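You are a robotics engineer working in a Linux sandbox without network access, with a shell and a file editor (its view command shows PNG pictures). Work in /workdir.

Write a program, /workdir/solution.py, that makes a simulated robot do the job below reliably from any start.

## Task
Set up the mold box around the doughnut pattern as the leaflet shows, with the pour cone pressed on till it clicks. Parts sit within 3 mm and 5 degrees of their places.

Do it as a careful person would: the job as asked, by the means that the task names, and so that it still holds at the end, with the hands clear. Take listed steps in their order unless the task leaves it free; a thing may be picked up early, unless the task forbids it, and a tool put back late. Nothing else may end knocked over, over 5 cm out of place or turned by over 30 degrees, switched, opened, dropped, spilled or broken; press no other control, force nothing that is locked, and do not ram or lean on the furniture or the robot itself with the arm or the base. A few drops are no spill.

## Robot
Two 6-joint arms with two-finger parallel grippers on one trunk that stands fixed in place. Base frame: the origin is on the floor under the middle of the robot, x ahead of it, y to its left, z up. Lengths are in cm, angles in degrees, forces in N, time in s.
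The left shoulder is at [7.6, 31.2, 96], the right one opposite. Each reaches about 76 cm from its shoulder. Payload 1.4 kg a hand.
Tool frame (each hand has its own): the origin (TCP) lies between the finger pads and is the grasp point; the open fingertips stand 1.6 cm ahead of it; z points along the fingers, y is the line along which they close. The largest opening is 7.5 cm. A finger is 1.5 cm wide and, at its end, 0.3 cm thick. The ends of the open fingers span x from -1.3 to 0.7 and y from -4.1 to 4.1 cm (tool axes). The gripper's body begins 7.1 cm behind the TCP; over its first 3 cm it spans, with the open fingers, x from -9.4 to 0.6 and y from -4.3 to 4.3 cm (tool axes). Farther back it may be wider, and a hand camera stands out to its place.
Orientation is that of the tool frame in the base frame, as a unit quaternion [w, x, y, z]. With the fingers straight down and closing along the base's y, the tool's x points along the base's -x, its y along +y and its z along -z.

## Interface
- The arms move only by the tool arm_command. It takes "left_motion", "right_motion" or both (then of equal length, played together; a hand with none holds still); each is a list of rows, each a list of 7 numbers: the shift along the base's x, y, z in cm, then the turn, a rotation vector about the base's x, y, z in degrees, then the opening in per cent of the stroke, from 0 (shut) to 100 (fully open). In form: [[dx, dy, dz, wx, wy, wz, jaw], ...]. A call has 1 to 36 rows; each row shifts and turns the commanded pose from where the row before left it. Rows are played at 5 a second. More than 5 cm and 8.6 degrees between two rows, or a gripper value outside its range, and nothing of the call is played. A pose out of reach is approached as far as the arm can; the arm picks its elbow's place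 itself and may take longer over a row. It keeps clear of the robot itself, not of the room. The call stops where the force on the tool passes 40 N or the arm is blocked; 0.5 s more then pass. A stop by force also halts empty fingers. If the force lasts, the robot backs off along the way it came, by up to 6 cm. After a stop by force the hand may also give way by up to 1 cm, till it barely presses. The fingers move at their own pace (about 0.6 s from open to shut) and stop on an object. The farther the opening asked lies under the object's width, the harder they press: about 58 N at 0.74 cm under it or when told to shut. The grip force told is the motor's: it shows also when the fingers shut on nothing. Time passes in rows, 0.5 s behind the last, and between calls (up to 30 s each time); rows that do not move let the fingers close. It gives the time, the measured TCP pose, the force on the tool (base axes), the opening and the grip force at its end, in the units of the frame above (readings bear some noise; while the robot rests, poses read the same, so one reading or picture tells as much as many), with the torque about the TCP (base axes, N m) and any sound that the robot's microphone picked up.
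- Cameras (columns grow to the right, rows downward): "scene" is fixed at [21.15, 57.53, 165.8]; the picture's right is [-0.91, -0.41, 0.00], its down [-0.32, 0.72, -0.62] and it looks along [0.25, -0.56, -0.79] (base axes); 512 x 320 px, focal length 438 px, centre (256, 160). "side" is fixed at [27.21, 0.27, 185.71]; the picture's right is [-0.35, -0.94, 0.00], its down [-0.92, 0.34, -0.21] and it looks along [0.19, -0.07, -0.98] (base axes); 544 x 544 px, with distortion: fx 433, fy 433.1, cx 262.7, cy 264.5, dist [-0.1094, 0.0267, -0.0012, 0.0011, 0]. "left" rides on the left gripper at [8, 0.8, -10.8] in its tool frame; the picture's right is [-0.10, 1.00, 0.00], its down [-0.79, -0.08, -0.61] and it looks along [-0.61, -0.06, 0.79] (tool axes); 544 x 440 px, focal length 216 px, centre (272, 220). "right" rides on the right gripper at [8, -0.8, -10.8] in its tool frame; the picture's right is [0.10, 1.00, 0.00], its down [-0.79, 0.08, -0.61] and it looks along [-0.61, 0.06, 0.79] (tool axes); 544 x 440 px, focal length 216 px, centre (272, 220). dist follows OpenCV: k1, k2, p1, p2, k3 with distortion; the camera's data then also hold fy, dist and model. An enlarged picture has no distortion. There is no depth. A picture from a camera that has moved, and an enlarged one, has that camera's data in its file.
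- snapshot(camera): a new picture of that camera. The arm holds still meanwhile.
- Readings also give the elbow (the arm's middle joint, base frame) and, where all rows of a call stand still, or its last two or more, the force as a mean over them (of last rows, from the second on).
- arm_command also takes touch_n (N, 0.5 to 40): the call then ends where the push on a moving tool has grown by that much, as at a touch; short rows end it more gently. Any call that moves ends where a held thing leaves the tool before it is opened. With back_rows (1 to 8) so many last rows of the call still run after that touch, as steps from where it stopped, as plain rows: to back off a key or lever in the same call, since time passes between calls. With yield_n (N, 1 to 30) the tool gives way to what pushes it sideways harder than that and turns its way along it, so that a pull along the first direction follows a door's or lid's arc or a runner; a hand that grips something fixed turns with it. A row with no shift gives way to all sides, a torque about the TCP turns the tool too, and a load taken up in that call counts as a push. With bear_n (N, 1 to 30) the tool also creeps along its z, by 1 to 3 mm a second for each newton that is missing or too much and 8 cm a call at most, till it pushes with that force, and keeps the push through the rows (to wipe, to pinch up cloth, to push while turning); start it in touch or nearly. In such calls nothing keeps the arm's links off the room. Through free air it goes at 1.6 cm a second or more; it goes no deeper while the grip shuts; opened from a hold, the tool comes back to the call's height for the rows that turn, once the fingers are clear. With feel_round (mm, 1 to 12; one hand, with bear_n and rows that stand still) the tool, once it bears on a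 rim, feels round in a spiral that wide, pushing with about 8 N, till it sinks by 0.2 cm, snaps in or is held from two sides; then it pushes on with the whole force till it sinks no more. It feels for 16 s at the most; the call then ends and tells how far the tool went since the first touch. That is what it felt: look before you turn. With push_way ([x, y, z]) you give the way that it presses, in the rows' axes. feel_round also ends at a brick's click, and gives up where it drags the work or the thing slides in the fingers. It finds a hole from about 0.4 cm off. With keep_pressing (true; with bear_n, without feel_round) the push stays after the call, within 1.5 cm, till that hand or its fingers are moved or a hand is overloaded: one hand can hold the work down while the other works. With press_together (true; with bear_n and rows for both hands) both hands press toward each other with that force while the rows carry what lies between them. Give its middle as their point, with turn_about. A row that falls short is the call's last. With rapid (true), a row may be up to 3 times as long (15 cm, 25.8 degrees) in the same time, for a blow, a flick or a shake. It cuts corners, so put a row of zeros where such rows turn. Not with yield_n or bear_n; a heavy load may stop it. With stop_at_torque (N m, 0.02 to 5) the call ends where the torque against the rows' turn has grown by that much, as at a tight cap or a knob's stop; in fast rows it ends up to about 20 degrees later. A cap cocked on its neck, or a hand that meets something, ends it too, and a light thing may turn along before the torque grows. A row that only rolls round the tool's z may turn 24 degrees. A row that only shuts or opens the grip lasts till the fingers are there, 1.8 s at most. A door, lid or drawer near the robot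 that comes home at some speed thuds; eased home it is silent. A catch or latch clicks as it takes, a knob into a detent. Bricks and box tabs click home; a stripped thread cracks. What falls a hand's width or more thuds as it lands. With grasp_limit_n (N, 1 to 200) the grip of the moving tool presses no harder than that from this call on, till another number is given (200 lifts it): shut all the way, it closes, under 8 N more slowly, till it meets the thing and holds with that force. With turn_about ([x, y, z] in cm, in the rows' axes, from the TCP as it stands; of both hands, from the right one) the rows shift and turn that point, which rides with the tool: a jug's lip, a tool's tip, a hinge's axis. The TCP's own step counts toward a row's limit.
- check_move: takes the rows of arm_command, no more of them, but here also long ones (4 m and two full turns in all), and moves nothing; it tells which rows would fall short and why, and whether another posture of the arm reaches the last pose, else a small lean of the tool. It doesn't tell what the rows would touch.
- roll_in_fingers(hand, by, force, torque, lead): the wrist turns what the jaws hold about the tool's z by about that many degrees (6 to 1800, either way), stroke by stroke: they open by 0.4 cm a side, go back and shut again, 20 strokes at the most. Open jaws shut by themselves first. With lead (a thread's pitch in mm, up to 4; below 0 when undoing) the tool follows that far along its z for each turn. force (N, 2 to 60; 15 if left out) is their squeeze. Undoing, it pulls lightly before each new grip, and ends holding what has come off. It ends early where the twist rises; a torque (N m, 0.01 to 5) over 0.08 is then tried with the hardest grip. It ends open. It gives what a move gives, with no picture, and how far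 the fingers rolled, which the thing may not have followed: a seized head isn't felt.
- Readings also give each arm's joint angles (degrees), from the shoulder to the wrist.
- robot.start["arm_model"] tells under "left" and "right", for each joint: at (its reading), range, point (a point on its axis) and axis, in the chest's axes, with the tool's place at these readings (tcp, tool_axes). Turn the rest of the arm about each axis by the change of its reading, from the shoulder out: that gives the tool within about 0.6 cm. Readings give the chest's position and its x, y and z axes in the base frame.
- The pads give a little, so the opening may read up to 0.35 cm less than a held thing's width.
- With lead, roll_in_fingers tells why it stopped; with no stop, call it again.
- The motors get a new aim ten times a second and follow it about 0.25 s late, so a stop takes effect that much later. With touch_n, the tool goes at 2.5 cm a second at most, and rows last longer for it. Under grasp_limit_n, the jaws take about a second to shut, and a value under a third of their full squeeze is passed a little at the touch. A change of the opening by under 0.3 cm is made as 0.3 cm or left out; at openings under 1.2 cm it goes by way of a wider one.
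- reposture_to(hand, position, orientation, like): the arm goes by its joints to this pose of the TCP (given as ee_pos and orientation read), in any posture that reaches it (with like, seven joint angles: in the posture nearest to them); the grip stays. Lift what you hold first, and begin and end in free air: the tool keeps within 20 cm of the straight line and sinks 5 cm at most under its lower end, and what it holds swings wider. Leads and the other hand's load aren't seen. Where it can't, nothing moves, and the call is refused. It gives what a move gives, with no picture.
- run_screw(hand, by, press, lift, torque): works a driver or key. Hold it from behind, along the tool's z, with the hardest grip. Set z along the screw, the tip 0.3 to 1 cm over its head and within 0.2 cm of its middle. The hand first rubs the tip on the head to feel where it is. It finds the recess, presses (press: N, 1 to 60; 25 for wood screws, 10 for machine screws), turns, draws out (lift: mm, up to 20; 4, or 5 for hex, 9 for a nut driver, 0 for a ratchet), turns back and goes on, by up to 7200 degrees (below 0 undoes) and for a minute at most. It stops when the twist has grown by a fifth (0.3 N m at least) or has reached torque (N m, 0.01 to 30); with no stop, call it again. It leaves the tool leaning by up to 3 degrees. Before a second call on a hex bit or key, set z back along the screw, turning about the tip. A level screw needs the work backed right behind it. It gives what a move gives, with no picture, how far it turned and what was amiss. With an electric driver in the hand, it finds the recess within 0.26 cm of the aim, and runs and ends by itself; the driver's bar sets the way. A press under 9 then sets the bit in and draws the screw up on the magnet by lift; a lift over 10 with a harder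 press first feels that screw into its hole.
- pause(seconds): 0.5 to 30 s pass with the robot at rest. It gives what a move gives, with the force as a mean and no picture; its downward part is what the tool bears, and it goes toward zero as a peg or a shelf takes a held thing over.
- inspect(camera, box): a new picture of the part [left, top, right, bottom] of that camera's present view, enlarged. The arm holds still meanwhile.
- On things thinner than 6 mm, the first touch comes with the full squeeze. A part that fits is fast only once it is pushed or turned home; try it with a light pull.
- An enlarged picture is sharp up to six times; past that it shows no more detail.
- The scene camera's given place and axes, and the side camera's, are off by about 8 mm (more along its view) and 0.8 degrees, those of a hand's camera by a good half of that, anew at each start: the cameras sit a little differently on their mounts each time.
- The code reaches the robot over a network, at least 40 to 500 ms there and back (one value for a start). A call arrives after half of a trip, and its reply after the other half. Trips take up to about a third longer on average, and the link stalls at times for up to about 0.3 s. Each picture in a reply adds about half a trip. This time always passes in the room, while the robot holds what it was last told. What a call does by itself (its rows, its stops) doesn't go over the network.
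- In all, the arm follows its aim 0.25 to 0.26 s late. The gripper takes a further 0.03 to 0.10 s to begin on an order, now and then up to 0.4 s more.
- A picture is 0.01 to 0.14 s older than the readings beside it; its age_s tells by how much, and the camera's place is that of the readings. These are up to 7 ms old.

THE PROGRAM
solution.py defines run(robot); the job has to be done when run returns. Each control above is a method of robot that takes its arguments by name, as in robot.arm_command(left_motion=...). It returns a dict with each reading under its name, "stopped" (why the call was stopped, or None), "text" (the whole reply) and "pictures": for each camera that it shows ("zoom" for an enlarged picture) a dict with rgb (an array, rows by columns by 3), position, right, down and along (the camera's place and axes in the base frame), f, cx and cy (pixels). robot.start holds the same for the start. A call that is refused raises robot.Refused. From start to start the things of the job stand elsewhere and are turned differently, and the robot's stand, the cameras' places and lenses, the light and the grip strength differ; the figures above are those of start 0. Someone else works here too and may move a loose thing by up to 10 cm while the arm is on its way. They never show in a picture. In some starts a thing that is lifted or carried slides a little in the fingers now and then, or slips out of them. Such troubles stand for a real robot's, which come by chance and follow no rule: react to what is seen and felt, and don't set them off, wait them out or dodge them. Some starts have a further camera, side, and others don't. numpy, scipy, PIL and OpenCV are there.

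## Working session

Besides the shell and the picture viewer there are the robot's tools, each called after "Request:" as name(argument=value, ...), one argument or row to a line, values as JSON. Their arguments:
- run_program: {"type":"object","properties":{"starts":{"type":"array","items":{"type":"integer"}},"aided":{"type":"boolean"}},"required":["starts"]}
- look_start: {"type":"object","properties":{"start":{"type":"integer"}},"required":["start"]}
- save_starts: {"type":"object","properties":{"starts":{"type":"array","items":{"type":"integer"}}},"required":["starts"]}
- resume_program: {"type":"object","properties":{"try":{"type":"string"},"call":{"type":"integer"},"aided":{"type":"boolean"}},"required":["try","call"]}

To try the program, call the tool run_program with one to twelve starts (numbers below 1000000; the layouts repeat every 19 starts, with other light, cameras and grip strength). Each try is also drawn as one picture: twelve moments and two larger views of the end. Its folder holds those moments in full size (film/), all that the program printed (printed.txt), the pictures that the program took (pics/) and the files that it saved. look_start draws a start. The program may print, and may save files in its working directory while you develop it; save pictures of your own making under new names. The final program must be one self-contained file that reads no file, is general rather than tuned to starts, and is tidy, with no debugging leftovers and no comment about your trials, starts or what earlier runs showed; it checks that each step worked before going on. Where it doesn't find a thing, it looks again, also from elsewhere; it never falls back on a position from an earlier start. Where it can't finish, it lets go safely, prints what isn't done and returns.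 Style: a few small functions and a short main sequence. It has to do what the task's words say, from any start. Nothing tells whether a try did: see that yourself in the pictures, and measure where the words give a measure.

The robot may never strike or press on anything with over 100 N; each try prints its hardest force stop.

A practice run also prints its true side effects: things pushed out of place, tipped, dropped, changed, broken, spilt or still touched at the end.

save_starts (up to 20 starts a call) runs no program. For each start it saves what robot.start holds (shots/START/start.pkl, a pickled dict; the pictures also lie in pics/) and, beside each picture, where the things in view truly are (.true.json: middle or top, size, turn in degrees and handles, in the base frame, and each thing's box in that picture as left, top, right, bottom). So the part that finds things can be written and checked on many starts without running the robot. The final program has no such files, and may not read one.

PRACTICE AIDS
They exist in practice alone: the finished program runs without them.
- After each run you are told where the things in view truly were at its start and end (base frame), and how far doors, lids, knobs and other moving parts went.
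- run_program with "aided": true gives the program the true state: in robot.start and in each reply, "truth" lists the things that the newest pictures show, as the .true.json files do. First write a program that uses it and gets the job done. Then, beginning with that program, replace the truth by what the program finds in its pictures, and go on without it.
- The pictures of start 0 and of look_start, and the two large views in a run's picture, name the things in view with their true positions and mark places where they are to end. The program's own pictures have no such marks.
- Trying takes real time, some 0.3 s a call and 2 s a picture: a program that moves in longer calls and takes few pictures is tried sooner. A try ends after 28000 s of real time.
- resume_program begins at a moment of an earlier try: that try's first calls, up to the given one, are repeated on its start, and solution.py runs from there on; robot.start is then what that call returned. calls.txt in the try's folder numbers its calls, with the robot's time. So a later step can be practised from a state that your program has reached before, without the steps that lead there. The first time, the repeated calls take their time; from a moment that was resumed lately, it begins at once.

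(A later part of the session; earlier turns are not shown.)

```bash
cd /workdir/dev; cat src/70_bench.py; grep -n "def edge_first" -A22 ../runs/044_start76/solution.py; grep -n "def entries" -A18 ../runs/044_start76/solution.py; grep -n "def set_in" -B2 -A32 ../runs/044_start76/solution.py; cat debug.py m2.py m1.py
```

```text
# ---------------------------------------------------------------- the bench

VIEWS = [([40, 8, 99], -5, 18), ([44, 6, 97], -25, 28), ([46, 16, 97], -70, 25),
         ([43, 24, 101], 0, 30), ([40, 36, 102], -20, 12), ([35, 24, 101], 0, 3)]
DETOURS = [((0, 0, 0), 0), ((0, 0, 0), 0), ((7, 2, -3), -12), ((-3, -4, 0), 12)]
PARKING = ([29, 41, 101], -55, 15)
LOOKS = {"post": ("post", (0.5, 3.5, 6.5), 0.4, 0.55),   # colour, the heights at which it shows on a
         "cone": ("cone", (2, 3.4), 0.7, 0.77),          # standing part, radius, and the merit that
         "doughnut": ("icing", (1.4,), 1.5, 0.55),       # sets the part apart from other things
         "panel": ("panel", (), 1.5, 0.5)}


def mirrored(arm, view):
    """A view, given for the left arm, as a tool pose of either arm."""
    (x, y, z), heading, tilt = view
    side = np.sign(arm.base[1])
    return tool_pose([x, y * side, z], heading * side, tilt)


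class Bench:
    """What is known of the things on the table. The plate, as last surveyed, fixes the frame."""

    def __init__(self, robot):
        self.arms = [Arm(robot, side) for side in ("left", "right")]
        self.surveys = 0
        self.plate = Thing("plate", pose(Z * TABLE))
        self.rack = Thing("rack", pose(Z * TABLE))
        self.loose = [Thing("panel", self.rack.pose @ slot) for slot in RACK_SLOTS]   # parts to be set
        self.mounted = []                    # parts in their seats
        self.clutter = []                    # other things to keep clear of
        self.vacated = []                    # places on the table that parts were taken from
        self.tried = []                      # arms and grips that have not brought this step home

    def things(self, but=None):
        everything = [Thing("pin", self.plate.pose), self.rack, *self.mounted, *self.loose, *self.clutter]
        return [thing for thing in everything if thing is not but]

    def obstacles(self, but=None):
        return self.things(but) + [Thing("slab", self.plate.pose)]

    def screens(self, but=None):
        """The things that may hide others in a picture."""
        return [thing for thing in self.things(but) if thing.kind != "clutter"]

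    def free_seats(self, kind):
        """The seats of a kind that are still empty, farthest first."""
        free = [seat for seat in self.plate.pose @ seats(kind) if not any(
            part.kind == kind and norm(part.place - seat[:3, 3]) < 1 for part in self.mounted)]
        return sorted(free, key=lambda seat: -seat[0, 3])

    def park(self, arm):
        if norm(change(arm.tool, mirrored(arm, PARKING))) > 8:
            arm.trim = np.eye(4)
            arm.travel(mirrored(arm, PARKING))

    def partner(self, arm):
        return self.arms[self.arms[0] is arm]

    def come_to(self, arm, tool, but=None):
        """Brings the hand to a pose. Where things stand close by, it first comes to rest above them."""
        points = np.vstack([hand_points(arm.jaw)] + [apply(inv(arm.tool), part.corners())
                                                     for part in arm.load])
        above = tool
        while clearance(apply(above, points), self.obstacles(but)) < 1.2:
            above = raised(above, 1)
        arm.travel(above)
        if above is not tool:
            arm.settle(above, 0.2)
            self.align(arm, arm.look())
            arm.move(tool, pace=1.0)

    def sight(self, arm, picture):
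        """Uses a picture from afar to calibrate the arm against the plate."""
        shift = None
        if arm.sightings:
            shift = self.locate(picture, [0.5] * 3 + [1.5] * 3, 12, picture.camera)
        elif seen := find_plate(picture, self.plate, self.mounted):
            arm.grey = table_grey(picture, seen)
            arm.see_fingertips(picture)
            if not self.partner(arm).sightings:
                flat = pose([*seen.place[:2], TABLE + PLATE_TOP], Z * yaw_of(seen.pose))
                self.plate, *self.mounted = (thing.moved(flat @ inv(self.plate.pose))
                                             for thing in [self.plate, *self.mounted])
            shift = self.plate.pose @ inv(seen.pose)
        if shift is not None:
            arm.sightings.append((arm.reading, shift @ picture.camera))
            arm.calibrate()

    def views(self, arm):
        """Poses to look from: high over the table, then, once the plate is known, low before it.

        The high ones differ from survey to survey, so that nothing stays hidden.
        """
        shift, turn = DETOURS[self.surveys % len(DETOURS)]
        for place, heading, tilt in VIEWS:
            view = mirrored(arm, (np.add(place, shift), heading + turn, tilt))
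            yield view if arm.slack(view) > 0 else mirrored(arm, (place, heading, tilt))
        if arm.sightings:
            way = self.plate.place - arm.base
            for swing, tilt in ((-30, 40), (30, 25)):
                view = tool_pose(self.plate.place - 5 * way / norm(way) + 12 * Z,
                                 np.degrees(np.arctan2(way[1], way[0])) + swing, tilt)
                if arm.slack(view) > 0:
                    yield view

    def survey(self):
        """Looks the table over with both hands and finds the parts that are still to be set."""
        pictures = []
        for arm in self.arms:
            arm.trim, arm.sightings = np.eye(4), []
        for arm in self.arms:
            self.park(self.partner(arm))
            arm.jaw, looks = STROKE, []
            for view in self.views(arm):
                arm.travel(view)
                arm.settle(view)
                picture = arm.look()
                looks.append((picture.data, arm.reading))
                self.sight(arm, picture)
            pictures += [arm.picture(*look) for look in looks]
        self.surveys += 1
        if min(len(arm.sightings) for arm in self.arms) < 3:
            raise Trouble("the base plate was not found")
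        racked = [part for part in self.loose if part.kind == "panel" and tilt_of(part.pose) < 1]
        self.loose, self.clutter = [], []
        if racked:
            self.find_rack(pictures, racked)
        for kind in LOOKS:
            self.find_parts(pictures, kind)
        self.clutter = detect_clutter(pictures, self.obstacles())

    def find_rack(self, pictures, panels):
        """Finds the rack by the row of panels that it should still hold."""
        row = pose(np.mean([panel.place for panel in panels], 0), Z * yaw_of(self.rack.pose))
        shape = [Solid(apply(inv(row), panel.corners())) for panel in panels]
        known = [thing for thing in self.screens() if thing is not self.rack]
        rated = [confirm(Thing("panels", pose([x, y, row[2, 3]], Z * yaw_of(row)), shape),
                         pictures, known, 1.25, range(-80, 90, 20))
                 for x, y in blobs(pictures, "panel", (3, 5.5), 3, known, 5)]
        rated = [confirm(Thing("panels", found.pose @ pose(Y * RACK_PITCH * k), shape), pictures, known, 0.5)
                 for _, found in sorted(rated, key=lambda pair: -pair[0])[:2] for k in (-1, 0, 1)]
        merit, found = max(rated, key=lambda pair: pair[0], default=(0, None))
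        if merit > 0.45:
            self.rack = self.rack.moved(found.pose @ inv(row))
            self.loose += [panel.moved(found.pose @ inv(row)) for panel in panels]

    def find_parts(self, pictures, kind):
        """Finds the parts of a kind that are not accounted for, standing or fallen."""
        missing = len(self.free_seats(kind)) - sum(part.kind == kind for part in self.loose)
        if missing <= 0:
            return
        colour, heights, size, enough = LOOKS[kind]
        known, rated = self.screens(), []
        if kind != "panel":
            rated += [confirm(Thing(kind, pose([x, y, TABLE])), pictures, known, 0.5 + size / 4,
                              (0, 30, 60) if kind == "post" else (0,))
                      for x, y in blobs(pictures, colour, heights, size, known, 3 * missing + 2)]
            rated = [(merit, part) for merit, part in rated if self.level(part) == 0]
        if sum(merit > 0.75 for merit, _ in rated) < missing or kind == "cone":
            rated += [confirm(Thing(kind, raised(seat, lift)), pictures, known, 0.3)
                      for seat in self.free_seats(kind)
                      for lift in (np.arange(0, 5.5, 0.7) if kind == "panel" else (0,))]
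            places = [(x, y, TABLE + height) for height in (1, 3.2)
                      for x, y in blobs(pictures, kind, (height,), size + 0.4, known, missing + 3)]
            places += [apply(seat, Z * 1.3 * HEIGHT[kind]) for seat in self.free_seats(kind)]
            guesses = [hunt(kind, np.array(place), pictures, known) for place in places]
            guesses += [polished(guess, pictures, known) for guess in guesses]
            rated += [confirm(rested(guess, self.level(guess)), pictures, known) for guess in guesses]
        if kind == "doughnut":                   # with no icing in view, it looks much like wood
            rated = [(merit, oriented(part, pictures, known)) for merit, part in rated]
            rated = [(merit - 0.3 * upturned(part), part) for merit, part in rated]
        for merit, part in sorted(rated, key=lambda pair: -pair[0]):
            taken = [other for other in self.loose + self.mounted if other.kind == kind]
            if merit > enough and missing and all(other.distance(part.middle) > 0.6 for other in taken):
                homes = [Thing(kind, seat) for seat in self.free_seats(kind) if kind != "cone"]
                homes = [home for home in homes if norm(home.middle - part.middle) < 0.5
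                         and part.pose[2, 2] > 0.98]
                self.mounted += homes
                self.loose += [] if homes else [part]
                missing -= 1

    def level(self, part):
        """The height over the table of what a part most likely rests on."""
        below = [*part.middle[:2], TABLE + 0.5]
        if self.rack.distance(below) < 0:
            return RACK_FLOOR if part.kind == "panel" and abs(part.pose[2, 2]) > 0.9 else RACK_TOP
        return PLATE_TOP * (Thing("slab", self.plate.pose).distance(below) < 0)

    def locate(self, picture, spread, span, pivot):
        """How the camera's believed pose must move for the plate and its parts to fit the picture."""
        riders = [part for part in self.mounted if part.kind != "doughnut"]
        hiding = [thing for thing in self.screens() if thing not in riders] + picture.hand \
            + [part for arm in self.arms for part in arm.load]
        seen = fit(picture, self.plate, spread, hiding, span, pivot, riders)
        if seen.support > (0.7 if riders else 0.8) and seen.count > 50:
            return self.plate.pose @ inv(seen.pose)
        return None

    def align(self, arm, picture, doubt=0.3):
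        """Uses a picture from near the plate to trim the arm's idea of where its hand is."""
        span = max(8, 4 * doubt * picture.focal / norm(picture.eye - self.plate.place))
        shift = self.locate(picture, [doubt] * 3 + [2.5 * doubt] * 3, span, arm.tool)
        if shift is not None:
            arm.trim, picture.camera = shift @ arm.trim, shift @ picture.camera
            picture.hand = arm.fingers()
        return shift is not None


888:def edge_first(side, rest):
889-    """Stages that rub one lower edge of a panel into the slots, then right it to a lean of rest."""
890-    def leaning(lean, inset, depth):
891-        return pose([0, side * (0.31 - inset), HEIGHT["panel"] - depth],
892-                    -X * side * lean) @ pose(-Y * side * PANEL_THICKNESS / 2)
893-
894-    return [(0, leaning(17, 0.4, -0.6), (0, 0, 0)),
895-            (5, leaning(17, 0.4, 0.1), (0, 0, -0.3)),
896-            (5, leaning(17, 0.4, 0.2), (0, 0, -2.2)),
897-            (12, leaning(17, 0, 0.2), (0, 1.2 * side, -2.8)),
898-            (8, leaning(17, 0.4, 0.2), (0, -0.6 * side, -3)),
899-            (12, leaning(17, 0, 0.3), (0, 1.4 * side, -3.2)),
900-            (14, leaning(rest, 0.06, 0.55), (0, 0.4 * side, -3.5))]
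901-
902-
903-def entries(kind):
904-    """Ways into a seat: (cost, stages of rows, pose in the seat's frame and push, pose to let go at).
905-
906-    A panel whose slots are almost out of reach is let go while it still leans toward the hand.
907-    """
908-    if kind == "post":
909-        return [(0 if i > 0 else 4, corner_first(i, j), np.eye(4)) for i, j in CORNERS]
910-    if kind == "panel":
903:def entries(kind):
904-    """Ways into a seat: (cost, stages of rows, pose in the seat's frame and push, pose to let go at).
905-
906-    A panel whose slots are almost out of reach is let go while it still leans toward the hand.
907-    """
908-    if kind == "post":
909-        return [(0 if i > 0 else 4, corner_first(i, j), np.eye(4)) for i, j in CORNERS]
910-    if kind == "panel":
911-        return [(0, edge_first(side, 0), np.eye(4)) for side in (1, -1)] + [
912-            (1 + rest / 3, edge_first(side, rest), edge_first(side, rest)[-1][1] @ pose(-Z * 5 / rest))
913-            for side in (1, -1) for rest in (4, 8, 12)]
914-    return [(0, [(0, pose(Z * (3.2 if kind == "doughnut" else 1.4)), (0, 0, 0)),
915-                 (12, pose(Z * 0.4), (0, 0, 0))], np.eye(4))]
916-
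917-
918-# ---------------------------------------------------------------- planning grasps
919-
920-def clearance(points, obstacles):
921-    points = points[points[:, 2] < max(points[:, 2].min() + 0.1, TABLE + 10)]
1383-
1384-
1385:def set_in(bench, arm, seat, stages, last):
1386-    """Brings the held part into its seat and lets go of it; each new attempt is a little aside."""
1387-    kind, aside = arm.held.kind, np.zeros(3)
1388-    above = raised(seat @ stages[0][1], 1.3)
1389-    arm.travel(raised(arm.carrying(above), 2) @ pose(-3 * Z))
1390-    picture = arm.look()
1391-    if not (bench.align(arm, picture) or bench.align(arm, picture, 0.9)):
1392-        raise Trouble("the base plate is not where it was")
1393-    for steps in (0, 1, 0, -1, 2, -2):
1394-        take_aim(bench, arm, above)
1395-        arm.clicked = False
1396-        stage = enter(arm, seat @ pose(steps * aside), stages)
1397-        offset = offset_from(arm, seat)
1398-        if ((np.abs(offset) < STARTED[kind]).all() and lower(arm, stage, seat @ last, PUSH[kind])
1399-                and (kind != "cone" or click_home(arm, seat))):
1400-            return let_go(arm)
1401-        aside = aside if aside.any() else -np.sign(offset) * [0.2, 0.1, 0]
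1402-        arm.move(raised(arm.tool, max(1.2, above[2, 3] - arm.load[0].place[2] - 1)), pace=0.5)
1403-    raise Trouble("the %s did not go in" % kind)
1404-
1405-
1406-def check_seated(bench, arm, part):
1407-    """Looks whether a part has stayed in its seat. For the cone, the click has told."""
1408-    if part.kind != "cone":
1409-        seen = sighting(bench, arm, part, [0.25, 0.25, 0.5, 0.7, 0.7, 1])
1410-        if seen is None or norm(seen.middle - part.middle) > 0.45:
1411-            raise Trouble("the %s is not in its seat" % part.kind)
1412-
1413-
1414-def advance(bench, kind):
1415-    """Moves one part of a kind to its seat, or at least to where it can be taken better."""
1416-    part, plan = choose(bench, kind)
1417-    bench.tried.append((plan.arm, plan.grip))
import pickle, time, os
np.set_printoptions(precision=2,suppress=True,linewidth=200)
_fit=fit; DBG={'n':0,'on':True}
def overlay(pic,things,others=()):
    im=np.clip(pic.rgb*130,0,255).astype(np.uint8)
    for k,t in enumerate(things):
        P,N=outline(pic,t,[o for o in others if o is not t])
        for u in pic.project(P): cv2.circle(im,tuple(int(v) for v in np.round(u*16)),10,((255,0,0),(0,255,0))[k%2],-1,cv2.LINE_AA,4)
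    return im
def fit(picture,thing,spread,others=(),span=12,pivot=None,riders=()):
    r=_fit(picture,thing,spread,others,span,pivot,riders)
    if DBG['on']:
        DBG['n']+=1; os.makedirs('fits',exist_ok=True); name='fits/%03d_%s'%(DBG['n'],thing.kind)
        G=[r]+[t.moved(r.pose@inv(thing.pose)) for t in riders]; im=overlay(picture,G,list(others)+G); cv2.putText(im,'%d %s %.2f %d'%(DBG['n'],thing.kind,r.support,r.count),(4,18),0,0.6,(255,255,0),2)
        cv2.imwrite(name+'.jpg',im[...,::-1],[1,92])
        P=thing.pose if pivot is None else pivot
        if DBG.get('all'): print('  fit',DBG['n'],thing.kind,'%.2f'%r.support,int(r.count),'sw %.1f'%r.swell,change(np.eye(4),inv(P)@r.pose@inv(thing.pose)@P))
    return r
def quiet(f):
    def g(*a,**k):
        was=DBG['on']; DBG['on']=False
        try: return f(*a,**k)
        finally: DBG['on']=was
    return g
Bench.survey=quiet(Bench.survey)
def showplan(p):
    c,a,g,s,e=p
    return 'NONE' if a is None else f"{a.side} cost {c:.1f} tilt {180-tilt_of(g):.0f} along {g[0,3]:.1f} heading {yaw_of(s):.0f}>{yaw_of(e):.0f}"
def tail(arm): 
    t=arm.reply['text']; i=t.find('clock'); return t[:i][:300].replace('\n',' ')
class Proxy:
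    def __init__(s,r,n=0): s.r=r; s.n=n; s.start=r.start; s.Refused=r.Refused; s.log=open('replies.txt','w')
    def __getattr__(s,k):
        def f(**a):
            s.n+=1; x=getattr(s.r,k)(**a)
            if k not in('snapshot','inspect'): s.log.write(f'--- {s.n} {k}\n'+x['text']+'\n'); s.log.flush()
            return x
        return f
def checkpoint(b,name,**extra):
    T=lambda L:[(t.kind,t.pose) for t in L]
    d=dict(plate=b.plate.pose,loose=T(b.loose),mounted=T(b.mounted),fixtures=T([b.rack]+b.clutter),vacated=b.vacated,extra=extra,n=b.arms[0].robot.n,
           arms=[{k:((v.kind,v.pose) if k=='held' and v else v) for k,v in a.__dict__.items() if k not in('robot','reply')} for a in b.arms])
    pickle.dump(d,open(f'ck_{name}.pkl','wb')); None
def restore(robot,blob):
    import base64; d=pickle.loads(base64.b64decode(blob)); b=Bench.__new__(Bench); robot.n=d['n']
    b.plate=Thing('plate',d['plate']); b.arms=[]
    for k in('loose','mounted','fixtures'): setattr(b,k,[Thing(*t) for t in d[k]])
    b.rack,*b.clutter=b.fixtures
    b.tried=[]; b.surveys=1; b.vacated=d.get('vacated',[])
    if 'vacated' not in d: b.mounted=[t.moved(b.plate.pose) for t in b.mounted]
    for f in d['arms']:
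        a=Arm.__new__(Arm); a.sag=np.zeros(6); a.held=None; a.clicked=False; a.__dict__.update(f); a.robot=robot; a.held=a.held and Thing(*a.held); b.arms.append(a)
    return b,d['extra']
def tail(arm):
    return ' '.join(l for l in arm.reply['text'].split('\n') if not l.startswith(('left','right','chest','clock')))[:330]
_send=Arm.send; SENDS=[]
def send(s,*a,**k):
    r=_send(s,*a,**k); SENDS.append((s.side,s.base,s.aim,s.reading,s.reply[s.side+'_ft_force'],np.array(s.reply[s.side+'_wrist_torque']),s.reply[s.side+'_joint angles'],s.sag.copy())); pickle.dump(SENDS,open('sends.pkl','wb')); return r
Arm.send=send

_best_fit=best_fit
def best_fit(picture,thing,spread,others,pivot=None):
    was=DBG['on']; DBG['on']=False; r=_best_fit(picture,thing,spread,others,pivot); DBG['on']=was
    DBG['n']+=1; os.makedirs('fits',exist_ok=True); name='fits/%03d_%s'%(DBG['n'],thing.kind)
    im=overlay(picture,[r],others); cv2.putText(im,'%d %s %.2f %d'%(DBG['n'],thing.kind,r.support,r.count),(4,18),0,0.6,(255,255,0),2); cv2.imwrite(name+'.jpg',im[...,::-1],[1,90])
    P=thing.pose if pivot is None else pivot; d=change(np.eye(4),inv(P)@r.pose@inv(thing.pose)@P)
    if DBG.get('all'): print('  bfit',DBG['n'],thing.kind,'held' if pivot is not None else '','%.2f'%r.support,int(r.count),d.round(1))
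    pickle.dump((picture.data,picture.camera,picture.data['rgb'][5,5]/picture.rgb[5,5],(thing.kind,thing.pose),spread,[(o.kind,o.pose) for o in others],pivot),open(name+'.pkl','wb'))
    return r
def log(*a):
    print(*a,file=open('log.txt','a'))
    if DBG.get('loud'): print(*a)
def showplan(p):
    if p.cost>99: return 'NONE'
    return f"{p.arm.side[0]}{p.cost:.1f} t{180-tilt_of(p.grip):.0f} a{p.grip[0,3]:.0f} h{yaw_of(p.start@p.grip@pose(turn=Y*180)):.0f}>{yaw_of(p.goal@p.grip@pose(turn=Y*180)):.0f} {p.start[:2,3].round(0)}>{p.goal[:2,3].round(0)}"+(' L%.0f'%tilt_of(p.last) if tilt_of(p.last)>1 else '')+('' if p.stages else ' RELAY')
_choose=choose
def choose(b,kind):
    r=_choose(b,kind); log('#%d'%b.arms[0].robot.n,kind,showplan(r[1])); return r
_enter=enter
def enter(arm,seat,stages):
    r=_enter(arm,seat,stages); o=offset_from(arm,seat); k=arm.held.kind
    if True: log('  entered',o,(abs(o)<STARTED[k]).all())
    return r
_let_go=let_go
def let_go(arm):
    if arm.held: log('  letgo z %.2f'%arm.load[0].place[2])
    _let_go(arm)
_sighting=sighting
def sighting(b,arm,part,spread):
    r=_sighting(b,arm,part,spread); log('  seated' if spread[0]<.3 else '  seen',None if r is None else ((r.middle-part.middle).round(2),'%.2f'%r.support)); return r
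_align=Bench.align
def align(b,arm,picture,doubt=0.3):
    t=arm.tool; r=_align(b,arm,picture,doubt)
    import sys; who=sys._getframe(1).f_code.co_name
    if who!='sighting' or not r: log('    align',who,doubt,r and change(t,arm.tool).round(1))
    return r
Bench.align=align
_advance=advance
def advance(b,kind):
    checkpoint(b,'%d'%b.arms[0].robot.n)
    try: _advance(b,kind)
    except Trouble as e:
        print('#%d'%b.arms[0].robot.n,end=' '); log('TROUBLE',b.arms[0].robot.n,e); checkpoint(b,'t%d'%b.arms[0].robot.n); raise
_survey=Bench.survey; SKIP=[]
def survey(b):
    if SKIP: SKIP.pop(); return
    DBG['surveys']=DBG.get('surveys',0)+1
    if DBG['surveys']>DBG.get('max',4): raise SystemExit
    if b.surveys: checkpoint(b,'s%d'%b.arms[0].robot.n)
    _survey(b); log('survey',len(b.loose),len(b.mounted),[(t.kind,t.middle.round(1),round(tilt_of(t.pose))) for t in b.loose if 1<tilt_of(t.pose)<179])
Bench.survey=survey
_Bench=Bench; _run=run
def run(robot):
    global Bench
    robot=Proxy(robot)
    if 'BLOBS' in globals():
        import base64
        def gap(item):
            d=pickle.loads(base64.b64decode(item[1])); return sum(norm(a['reading'][:3,3]-robot.start[a['side']+'_ee_pos']) for a in d['arms'])
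        BLOBNAME,BLOB=min(BLOBS,key=gap)
        b,x=restore(robot,BLOB); Bench=lambda r:b
        if not BLOBNAME.startswith(('t','s')): SKIP.append(1)
    try: _run(robot)
    except SystemExit: print('dev stop')
```

```bash
cd /workdir/runs; for s in 100 94 103; do echo "=== $s"; grep -v "align take_aim 0.12 \[" 061_start$s/log.txt | cut -c1-170; done; ls 061_start100
```

```text
=== 100
survey 10 0 []
#68 doughnut l1.0 t20 a-0 h-60>-42 [ 41. -18.]>[50. -2.]
  seen (array([ 0.18, -0.05,  0.22]), '0.86')
  seen (array([0.02, 0.02, 0.15]), '0.87')
    align set_in 0.3 [-0.2 -0.1  0.3  0.  -0.   0. ]
  entered [-0.08 -0.02  0.59] True
  letgo z 76.22
  seated (array([-0.  ,  0.05,  0.03]), '0.68')
#96 cone r0.4 t20 a-0 h75>33 [ 50. -21.]>[50. -2.]
  seen (array([-0.32,  0.43,  0.06]), '0.98')
  seen (array([0.03, 0.13, 0.  ]), '0.97')
    align set_in 0.3 [-0.5 -0.2 -0.  -0.3  0.5  0.4]
  entered [-0.12  0.01  0.22] True
  letgo z 77.53
#126 post r0.9 t45 a0 h47>3 [ 61. -31.]>[56. -8.]
  seen (array([-0.04,  0.06, -0.  ]), '0.89')
  seen (array([0.  , 0.09, 0.14]), '0.85')
    align set_in 0.3 [-0.4 -0.2 -0.3 -0.3  0.   0.5]
  entered [-0.26  0.13  0.3 ] True
  letgo z 74.75
  seated (array([-0.  , -0.05,  0.01]), '0.93')
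#155 post l0.3 t50 a0 h-42>3 [ 49. -15.]>[56.  4.]
  seen (array([-0.3 ,  0.15,  0.15]), '0.85')
  seen (array([-0.01,  0.01,  0.12]), '0.91')
    align set_in 0.3 [ 0.1 -0.1  0.2 -0.2 -0.1  0.1]
  entered [-0.1   0.39  0.5 ] True
  letgo z 74.76
  seated (array([-0.  ,  0.04,  0.02]), '0.87')
#185 post r1.6 t40 a0 h68>3 [63. -5.]>[44. -8.]
  seen (array([0.04, 0.03, 0.02]), '0.62')
  seen (array([-0.03,  0.03, -0.02]), '0.71')
    align set_in 0.3 [ 0.1 -0.  -0.1  0.1 -0.2 -0.1]
  entered [-0.18  0.15  0.46] True
  letgo z 74.87
  seated (array([ 0.01, -0.01,  0.07]), '0.89')
#217 post l0.8 t55 a0 h-32>3 [ 48. -29.]>[44.  4.]
    align sighting 0.3 False
  seen (array([ 0.28, -0.38,  0.77]), '0.84')
    align sighting 0.3 False
  seen (array([-0.04, -0.19,  0.07]), '0.81')
    align set_in 0.3 [ 0.2 -0.2  0.6  0.  -0.2 -0.4]
  entered [-0.1   0.29  0.61] True
  letgo z 74.81
  seated (array([ 0.  ,  0.04, -0.  ]), '0.96')
#248 panel l0.7 t30 a0 h-11>-87 [59. 18.]>[56. -2.]
  seen (array([ 0.08, -0.27, -0.14]), '0.91')
  seen (array([-0.02,  0.04, -0.07]), '0.92')
    align set_in 0.3 [-0.3  0.4 -0.2  0.4  0.1 -0. ]
  entered [0.11 0.12 4.64] True
  letgo z 77.13
  seated (array([-0.03,  0.06,  1.5 ]), '0.86')
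TROUBLE 282 the panel is not in its seat
survey 4 6 [('panel', array([55.5, -1.5, 80.4]), 178)]
#355 panel l5.9 t20 a-1 h-86>-87 [56. -2.]>[56. -1.] L8
    align sighting 0.3 False
  seen (array([ 1.38, -0.4 ,  0.33]), '0.71')
    align sighting 0.3 False
  seen (array([ 0.24,  0.35, -0.64]), '0.53')
    align set_in 0.3 False
    align set_in 0.9 False
TROUBLE 373 the base plate is not where it was
  letgo z 74.77
survey 4 6 []
#468 panel l1.6 t40 a0 h-11>-87 [59. 21.]>[56. -2.]
  seen (array([-0.01, -0.1 , -0.01]), '0.90')
  seen (array([0.03, 0.05, 0.07]), '0.91')
    align set_in 0.3 [-0.2  0.2 -0.1 -0.1 -0.1  0.2]
  entered [-0.77 -0.72  4.26] False
  entered [-0.25 -0.18  4.67] True
  letgo z 77.13
  seated (array([-0.1 , -0.19,  1.02]), '0.71')
TROUBLE 514 the panel is not in its seat
survey 4 6 [('panel', array([56. , -1.8, 80.5]), 176)]
#596 panel r3.6 t45 a0 h95>93 [56. -2.]>[56. -2.]
  seen (array([ 0.24, -0.22, -0.12]), '0.74')
  seen (array([-0.06,  0.3 , -0.09]), '0.72')
    align set_in 0.3 [-0.1 -0.1 -0.3 -0.1  0.1 -0.3]
  entered [-0.39  0.37  4.44] True
  letgo z 76.18
  seated (array([-0.01, -0.  , -0.03]), '0.86')
#632 panel l0.5 t25 a0 h-11>3 [58. 14.]>[50. -8.]
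  seen (array([-0.03, -0.25, -0.08]), '0.92')
  seen (array([ 0.  ,  0.03, -0.04]), '0.92')
    align set_in 0.3 [-0.3  0.  -0.2  0.3  0.2 -0. ]
  entered [-0.04  0.59  5.26] False
  entered [-0.45  0.23  4.5 ] True
  letgo z 76.22
  seated (array([0.  , 0.  , 0.02]), '0.85')
#680 panel l0.2 t25 a0 h-11>3 [59. 18.]>[50.  4.]
  seen (array([-0.02, -0.2 , -0.11]), '0.90')
  seen (array([-0.06,  0.12, -0.02]), '0.94')
    align set_in 0.3 [-0.1 -0.2 -0.2  0.1  0.  -0. ]
  entered [-0.37  0.18  4.86] True
  letgo z 76.25
  seated (array([ 0.01, -0.04,  0.08]), '0.70')
#717 panel l0.4 t25 a0 h-11>-87 [60. 25.]>[44. -2.]
    align sighting 0.3 False
  seen (array([-0.13, -0.57, -0.33]), '0.90')
    align sighting 0.3 False
  seen (array([-0.04,  0.09,  0.08]), '0.90')
    align set_in 0.3 [-0.   0.2 -0.2  0.1  0.2  0. ]
  entered [-0.71 -1.03  4.58] False
  entered [-0.19 -0.36  4.73] True
  letgo z 76.11
  seated (array([0.05, 0.05, 0.05]), '0.94')
=== 94
survey 10 0 []
#68 doughnut r1.4 t25 a-0 h0>17 [ 53. -26.]>[ 59. -11.]
  seen (array([-0.11,  0.04,  0.14]), '0.79')
  seen (array([0.01, 0.08, 0.13]), '0.76')
    align set_in 0.3 [-0.3 -0.1  0.2 -0.2  0.1  0.1]
  entered [-0.02 -0.13  0.48] True
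  letgo z 76.22
  seated (array([ 0.03, -0.01,  0.12]), '0.69')
#96 cone r0.2 t25 a-0 h-15>17 [ 54. -39.]>[ 59. -11.]
    align sighting 0.3 False
  seen None
TROUBLE 99 the cone is not where it was
survey 9 1 [('cone', array([ 61.6, -38.1,  75.4]), 79)]
#174 cone r5.8 t60 a1 h24>90 [ 63. -37.]>[ 53. -24.] RELAY
  seen (array([0.13, 0.16, 0.05]), '0.99')
  seen (array([0.02, 0.05, 0.  ]), '0.99')
  letgo z 75.05
#202 cone r2.1 t45 a-0 h-90>31 [ 53. -24.]>[ 59. -11.]
  seen (array([-0.05, -0.37,  0.05]), '0.99')
  seen (array([ 0.01, -0.01,  0.04]), '0.98')
    align set_in 0.3 [-0.2 -0.1 -0.  -0.3  0.5 -0.1]
  entered [0.43 0.01 0.91] False
  entered [-0.05  0.03  0.41] True
  letgo z 77.27
#247 post r0.2 t50 a0 h4>1 [ 67. -38.]>[ 65. -17.]
    align sighting 0.3 False
  seen (array([-0.08, -0.11,  0.02]), '0.84')
    align sighting 0.3 False
  seen (array([ 0.  , -0.1 ,  0.02]), '0.81')
    align set_in 0.3 [-0.1 -0.   0.2  0.1  0.3  0.1]
  entered [-0.19 -0.32  0.3 ] True
  letgo z 74.78
  seated (array([ 0.  , -0.05, -0.01]), '0.83')
#279 post r0.6 t50 a0 h24>1 [ 42. -16.]>[65. -5.]
  seen (array([-0.26,  0.12,  0.11]), '0.79')
  seen (array([ 0.01, -0.03,  0.13]), '0.84')
    align set_in 0.3 [-0.3 -0.   0.1  0.1  0.4  0.1]
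  entered [-0.19 -0.38  0.14] True
  letgo z 74.66
  seated (array([-0.  , -0.01, -0.01]), '0.86')
#310 post r0.3 t50 a0 h-31>1 [ 44. -38.]>[ 53. -17.]
    align sighting 0.3 False
  seen (array([-0.42, -0.09, -0.  ]), '0.92')
    align sighting 0.3 False
  seen (array([-0.07, -0.04,  0.13]), '0.92')
    align set_in 0.3 [0.1 0.1 0.3 0.2 0.1 0.2]
  entered [-0.31  0.26  0.36] True
  letgo z 74.73
  seated (array([0.  , 0.01, 0.02]), '0.92')
#341 post l2.8 t35 a0 h-26>1 [65.  3.]>[53. -5.]
  seen (array([-0.03,  0.  ,  0.03]), '0.91')
  seen (array([-0.08,  0.02,  0.05]), '1.00')
    align set_in 0.3 [ 0.5 -0.3  0.  -0.2 -0.3  0. ]
  entered [0.2  0.3  0.55] True
  letgo z 74.67
  seated (array([-0.01,  0.03,  0.02]), '0.95')
#373 panel r8.5 t55 a0 h8>91 [55. 12.]>[ 65. -11.] L12
  seen (array([ 0.07, -0.  ,  0.13]), '0.76')
  seen (array([-0.05, -0.01,  0.16]), '0.84')
    align set_in 0.3 [-0.3 -0.1  0.2 -0.3 -0.2 -0.4]
  entered [-0.12  0.28  4.8 ] True
  letgo z 80.93
  seated (array([ 0.05,  0.03, -0.02]), '0.93')
#409 panel r1.7 t45 a0 h8>1 [55.  8.]>[ 59. -17.]
  seen (array([ 0.13, -0.28,  0.03]), '0.87')
  seen (array([-0.02, -0.01,  0.01]), '0.86')
    align set_in 0.3 [-0.2  0.2  0.   0.5  0.1 -0. ]
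  entered [-0.66 -0.13  4.12] True
  letgo z 76.25
  seated (array([ 0.01, -0.01,  0.01]), '0.86')
#443 panel l1.1 t40 a0 h8>1 [54. 15.]>[59. -5.]
  seen (array([-0.1 ,  0.09,  0.03]), '0.91')
    align sighting 0.3 False
  seen (array([-0.1 , -0.05,  0.07]), '0.94')
    align set_in 0.3 [ 0.1  0.3 -0.   0.3  0.2  0. ]
  entered [0.04 0.23 5.25] False
  entered [-0.22  0.26  4.53] True
  letgo z 76.26
  seated (array([0.01, 0.03, 0.04]), '0.92')
#491 panel r1.3 t40 a0 h8>91 [56.  5.]>[ 53. -11.]
  seen (array([-0.03, -0.  ,  0.01]), '0.84')
  seen (array([-0.03,  0.01,  0.02]), '0.88')
    align set_in 0.3 [ 0.1 -0.   0.1 -0.  -0.1 -0.2]
  entered [-0.23  0.18  4.82] True
  letgo z 76.38
  seated (array([-0.  ,  0.03,  0.06]), '0.88')
=== 103
survey 10 0 []
#73 doughnut r1.9 t30 a-1 h-14>26 [ 40. -29.]>[53.  4.]
    align sighting 0.3 False
  seen (array([-0.51,  0.06,  0.01]), '0.86')
    align sighting 0.3 False
  seen (array([-0.09, -0.  ,  0.06]), '0.82')
    align set_in 0.3 [-0.1 -0.  -0.  -0.2  0.2  0.1]
  entered [-0.04  0.01  0.7 ] True
  letgo z 76.19
  seated (array([ 0.03, -0.02,  0.12]), '0.70')
#103 cone l0.1 t20 a-0 h-60>-34 [35. -9.]>[53.  4.]
  seen (array([-0.02, -0.13,  0.11]), '0.88')
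  seen (array([0.01, 0.02, 0.05]), '0.85')
    align set_in 0.3 [-0.2 -0.2  0.3 -0.3  0.1 -0. ]
  entered [ 0.4  -0.06  0.9 ] False
  entered [ 0.18 -0.16  0.45] True
  letgo z 77.59
#145 post l0.9 t40 a0 h31>-4 [54. 21.]>[59. 10.]
  seen (array([-0.11, -0.44,  0.04]), '0.91')
  seen (array([-0.05, -0.01,  0.05]), '0.87')
    align set_in 0.3 [-0.1 -0.   0.   0.1  0.4  0. ]
  entered [0.06 0.33 0.45] True
  letgo z 74.76
  seated (array([ 0.  ,  0.04, -0.  ]), '0.97')
#174 post r0.5 t50 a0 h25>-4 [ 60. -24.]>[59. -2.]
  seen (array([-0.22, -0.  ,  0.08]), '0.92')
  seen (array([0.01, 0.13, 0.12]), '0.92')
    align set_in 0.3 [-0.3  0.   0.   0.1  0.1  0.6]
  entered [-0.11 -0.3   0.12] True
  letgo z 74.71
  seated (array([-0.01, -0.06, -0.03]), '0.85')
#203 post l0.6 t50 a0 h-97>-4 [ 38. -15.]>[47. 11.]
    align sighting 0.3 False
  seen (array([ 0.02, -0.15,  0.48]), '0.85')
    align sighting 0.3 False
  seen (array([-0.14, -0.08,  0.11]), '0.85')
    align set_in 0.3 [ 0.2 -0.   0.4 -0.3 -0.2 -0.4]
  entered [-0.31 -0.    0.65] True
  letgo z 75.04
  seated (array([ 0.01, -0.02,  0.03]), '0.93')
#233 post r0.6 t50 a0 h53>-4 [ 60. -12.]>[47. -1.]
  seen (array([-0.12, -0.01,  0.01]), '0.79')
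  seen (array([ 0.02, -0.08,  0.06]), '0.85')
    align set_in 0.3 [-0.1  0.1 -0.1  0.2  0.1  0.1]
  entered [0.27 0.11 0.86] True
  letgo z 75.40
  seated (array([0.12, 0.04, 0.74]), '0.74')
TROUBLE 264 the post is not in its seat
survey 5 5 [('post', array([ 47.3, -51.6,  75.4]), 90)]
#344 post r9.3 t55 a-0 h-153>-10 [ 50. -50.]>[ 37. -16.] RELAY
    align sighting 0.3 False
  seen None
TROUBLE 348 the post is not where it was
survey 5 5 [('post', array([47.3, -1.8, 79. ]), 10)]
#431 post l7.4 t55 a-1 h-6>-3 [47. -2.]>[47. -1.]
  seen (array([0.06, 0.39, 0.04]), '0.90')
  seen (array([-0.42, -0.  , -0.01]), '0.86')
TROUBLE 445 the post slipped out of the fingers
survey 5 5 [('post', array([41. , -0.3, 76.4]), 68)]
#524 post l2.9 t65 a-1 h4>-7 [38. -1.]>[46. -1.]
  seen (array([-0.01, -0.05, -0.01]), '0.66')
  seen (array([-0.01, -0.01,  0.  ]), '0.65')
    align set_in 0.3 [ 0.1 -0.3 -0.  -0.1 -0.1 -0.4]
  entered [-0.04  0.22  0.45] True
  letgo z 74.88
  seated (array([ 0.01,  0.08, -0.09]), '0.90')
#555 panel l2.8 t50 a0 h-26>-97 [42. 19.]>[59.  4.]
  seen (array([-0.05,  0.05,  0.05]), '0.93')
  seen (array([0.02, 0.01, 0.1 ]), '0.87')
    align set_in 0.3 [-0.4  0.2  0.1  0.4  0.3  0.1]
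  entered [-0.31  0.22  4.76] True
  letgo z 76.25
  seated (array([-0.03,  0.03, -0.05]), '0.94')
#588 panel l0.4 t25 a0 h-26>-7 [44. 22.]>[53. 11.]
  seen (array([-0.15, -0.04, -0.03]), '0.86')
  seen (array([0.  , 0.03, 0.11]), '0.89')
    align set_in 0.3 [-0.3  0.2 -0.   0.   0.2  0. ]
  entered [0.05 0.21 5.24] False
  entered [-0.1   0.02  4.81] True
  letgo z 76.25
  seated (array([ 0.01, -0.06,  0.04]), '0.76')
#633 panel l0.5 t25 a0 h-26>-7 [45. 25.]>[52. -1.]
  seen (array([-0.21,  0.09, -0.09]), '0.88')
  seen (array([-0.03,  0.06,  0.03]), '0.89')
    align set_in 0.3 [-0.4  0.1 -0.   0.1  0.3  0.2]
  entered [-0.    0.37  5.38] False
  entered [ 0.79 -0.2   5.39] False
  entered [-0.38  0.14  4.68] True
  letgo z 76.34
  seated (array([-0.23, -0.04,  0.16]), '0.95')
#690 panel l0.6 t25 a0 h-26>-97 [47. 28.]>[47.  5.]
  seen (array([-0.25,  0.12, -0.19]), '0.84')
  seen (array([-0.02,  0.07, -0.04]), '0.88')
    align set_in 0.3 [-0.3  0.  -0.1  0.2  0.4  0. ]
  entered [-0.08 -0.16  4.58] True
  letgo z 77.28
  seated (array([ 0.02, -0.  ,  0.13]), '0.88')
calls.txt
ck_126.pkl
ck_155.pkl
ck_185.pkl
ck_217.pkl
ck_248.pkl
ck_355.pkl
ck_468.pkl
ck_596.pkl
ck_632.pkl
ck_68.pkl
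ck_680.pkl
ck_717.pkl
ck_96.pkl
ck_s283.pkl
ck_s390.pkl
ck_s515.pkl
ck_t282.pkl
ck_t373.pkl
ck_t514.pkl
film
film.png
fits
log.txt
pics
printed.txt
replies.txt
sends.pkl
solution.py
```

```bash
cd /workdir/dev; cat t40.py; sed -n 1,200p ../runs/061_start100/printed.txt | cut -c1-300 | head -30; python3 t40.py 061_start100:374:6
```

```text
# the pictures just before given calls: t40.py run:call[:count] ...
import sys,glob,os
sys.path.insert(0,'/workdir'); from mont import mont
F=[]
for a in sys.argv[1:]:
    run,n,*c=a.split(':'); n=int(n); c=int(c[0]) if c else 2
    calls=[l.split() for l in open(f'/workdir/runs/{run}/calls.txt')]
    k=sum(x[-1] in('snapshot','inspect') for x in calls[:n])
    files=sorted(glob.glob(f'/workdir/runs/{run}/pics/*.png'),key=lambda f:int(os.path.basename(f).split('_')[0]))
    files=[f for f in files if not os.path.basename(f).startswith('000')]
    F+=files[k-c:k]
print([f[14:] for f in F]); mont(F,'/workdir/pics/a.png',4,float(os.environ.get('S',.65)))
#282 Setback: the panel is not in its seat.
#373 Setback: the base plate is not where it was.
#514 Setback: the panel is not in its seat.
The mold box is set up.
['061_start100/pics/404_right.png', '061_start100/pics/408_left.png', '061_start100/pics/409_zoom.png', '061_start100/pics/413_left.png', '061_start100/pics/414_zoom.png', '061_start100/pics/423_left.png']
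```

View /workdir/pics/a.png

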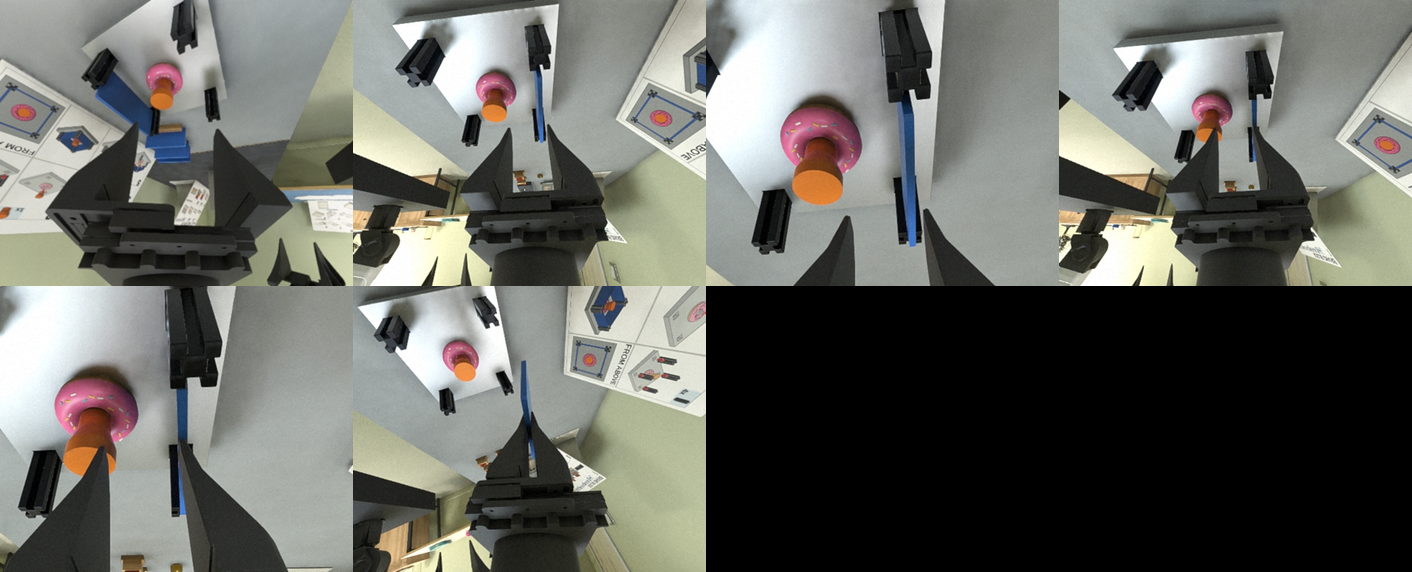

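```bash
cd /workdir/runs/061_start100; ls fits | grep jpg | sed -n 55,90p | tr '\n' ' '; cat /workdir/mont.py; sed -n 350,392p calls.txt | tr '\n' ';'
```

```text
055_plate.jpg 056_panel.jpg 057_plate.jpg 058_plate.jpg 059_panel.jpg 060_plate.jpg 061_panel.jpg 062_plate.jpg 063_panel.jpg 064_plate.jpg 065_panel.jpg 066_plate.jpg 067_plate.jpg 068_plate.jpg 069_panel.jpg 070_plate.jpg 071_panel.jpg 072_plate.jpg 073_panel.jpg 074_plate.jpg 075_plate.jpg 076_panel.jpg 077_plate.jpg 078_panel.jpg 079_plate.jpg 080_panel.jpg 081_plate.jpg 082_panel.jpg 083_plate.jpg 084_panel.jpg 085_plate.jpg 086_plate.jpg 087_panel.jpg 088_panel.jpg 089_panel.jpg 090_panel.jpg import sys
from PIL import Image
def mont(files, out, cols=3, scale=1.0):
    ims=[Image.open(f).convert('RGB') for f in files]
    ims=[i.resize((int(i.width*scale),int(i.height*scale)),Image.LANCZOS) for i in ims]
    w=max(i.width for i in ims); h=max(i.height for i in ims)
    rows=(len(ims)+cols-1)//cols
    m=Image.new('RGB',(w*cols,h*rows))
    for k,i in enumerate(ims): m.paste(i,((k%cols)*w,(k//cols)*h))
    m.save(out)
if __name__=='__main__':
    mont(sys.argv[4:], sys.argv[1], int(sys.argv[2]), float(sys.argv[3]))
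350 883.5 s arm_command;351 883.6 s snapshot;352 887.2 s arm_command;353 890.6 s arm_command;354 894.0 s arm_command;355 894.1 s snapshot;356 929.0 s arm_command;357 934.6 s arm_command;358 934.7 s snapshot;359 935.1 s inspect;360 937.8 s arm_command;361 939.0 s arm_command;362 941.1 s arm_command;363 941.2 s snapshot;364 941.6 s inspect;365 945.5 s arm_command;366 948.9 s arm_command;367 952.3 s arm_command;368 954.1 s arm_command;369 956.7 s arm_command;370 958.2 s arm_command;371 959.8 s arm_command;372 962.2 s arm_command;373 962.3 s snapshot;374 964.6 s arm_command;375 969.6 s arm_command;376 970.6 s arm_command;377 974.0 s arm_command;378 977.5 s arm_command;379 980.9 s arm_command;380 981.0 s snapshot;381 981.2 s inspect;382 984.9 s arm_command;383 988.3 s arm_command;384 991.7 s arm_command;385 994.1 s arm_command;386 996.6 s arm_command;387 998.6 s arm_command;388 999.8 s arm_command;389 1001.6 s arm_command;390 1006.6 s arm_command;391 1011.3 s arm_command;392 1014.7 s arm_command;
```

```bash
cd /workdir/runs/061_start100/fits; python3 /workdir/mont.py /workdir/pics/a.png 3 0.85 060_plate.jpg 061_panel.jpg 062_plate.jpg 063_panel.jpg 064_plate.jpg 066_plate.jpg
```

```text
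(no output)
```

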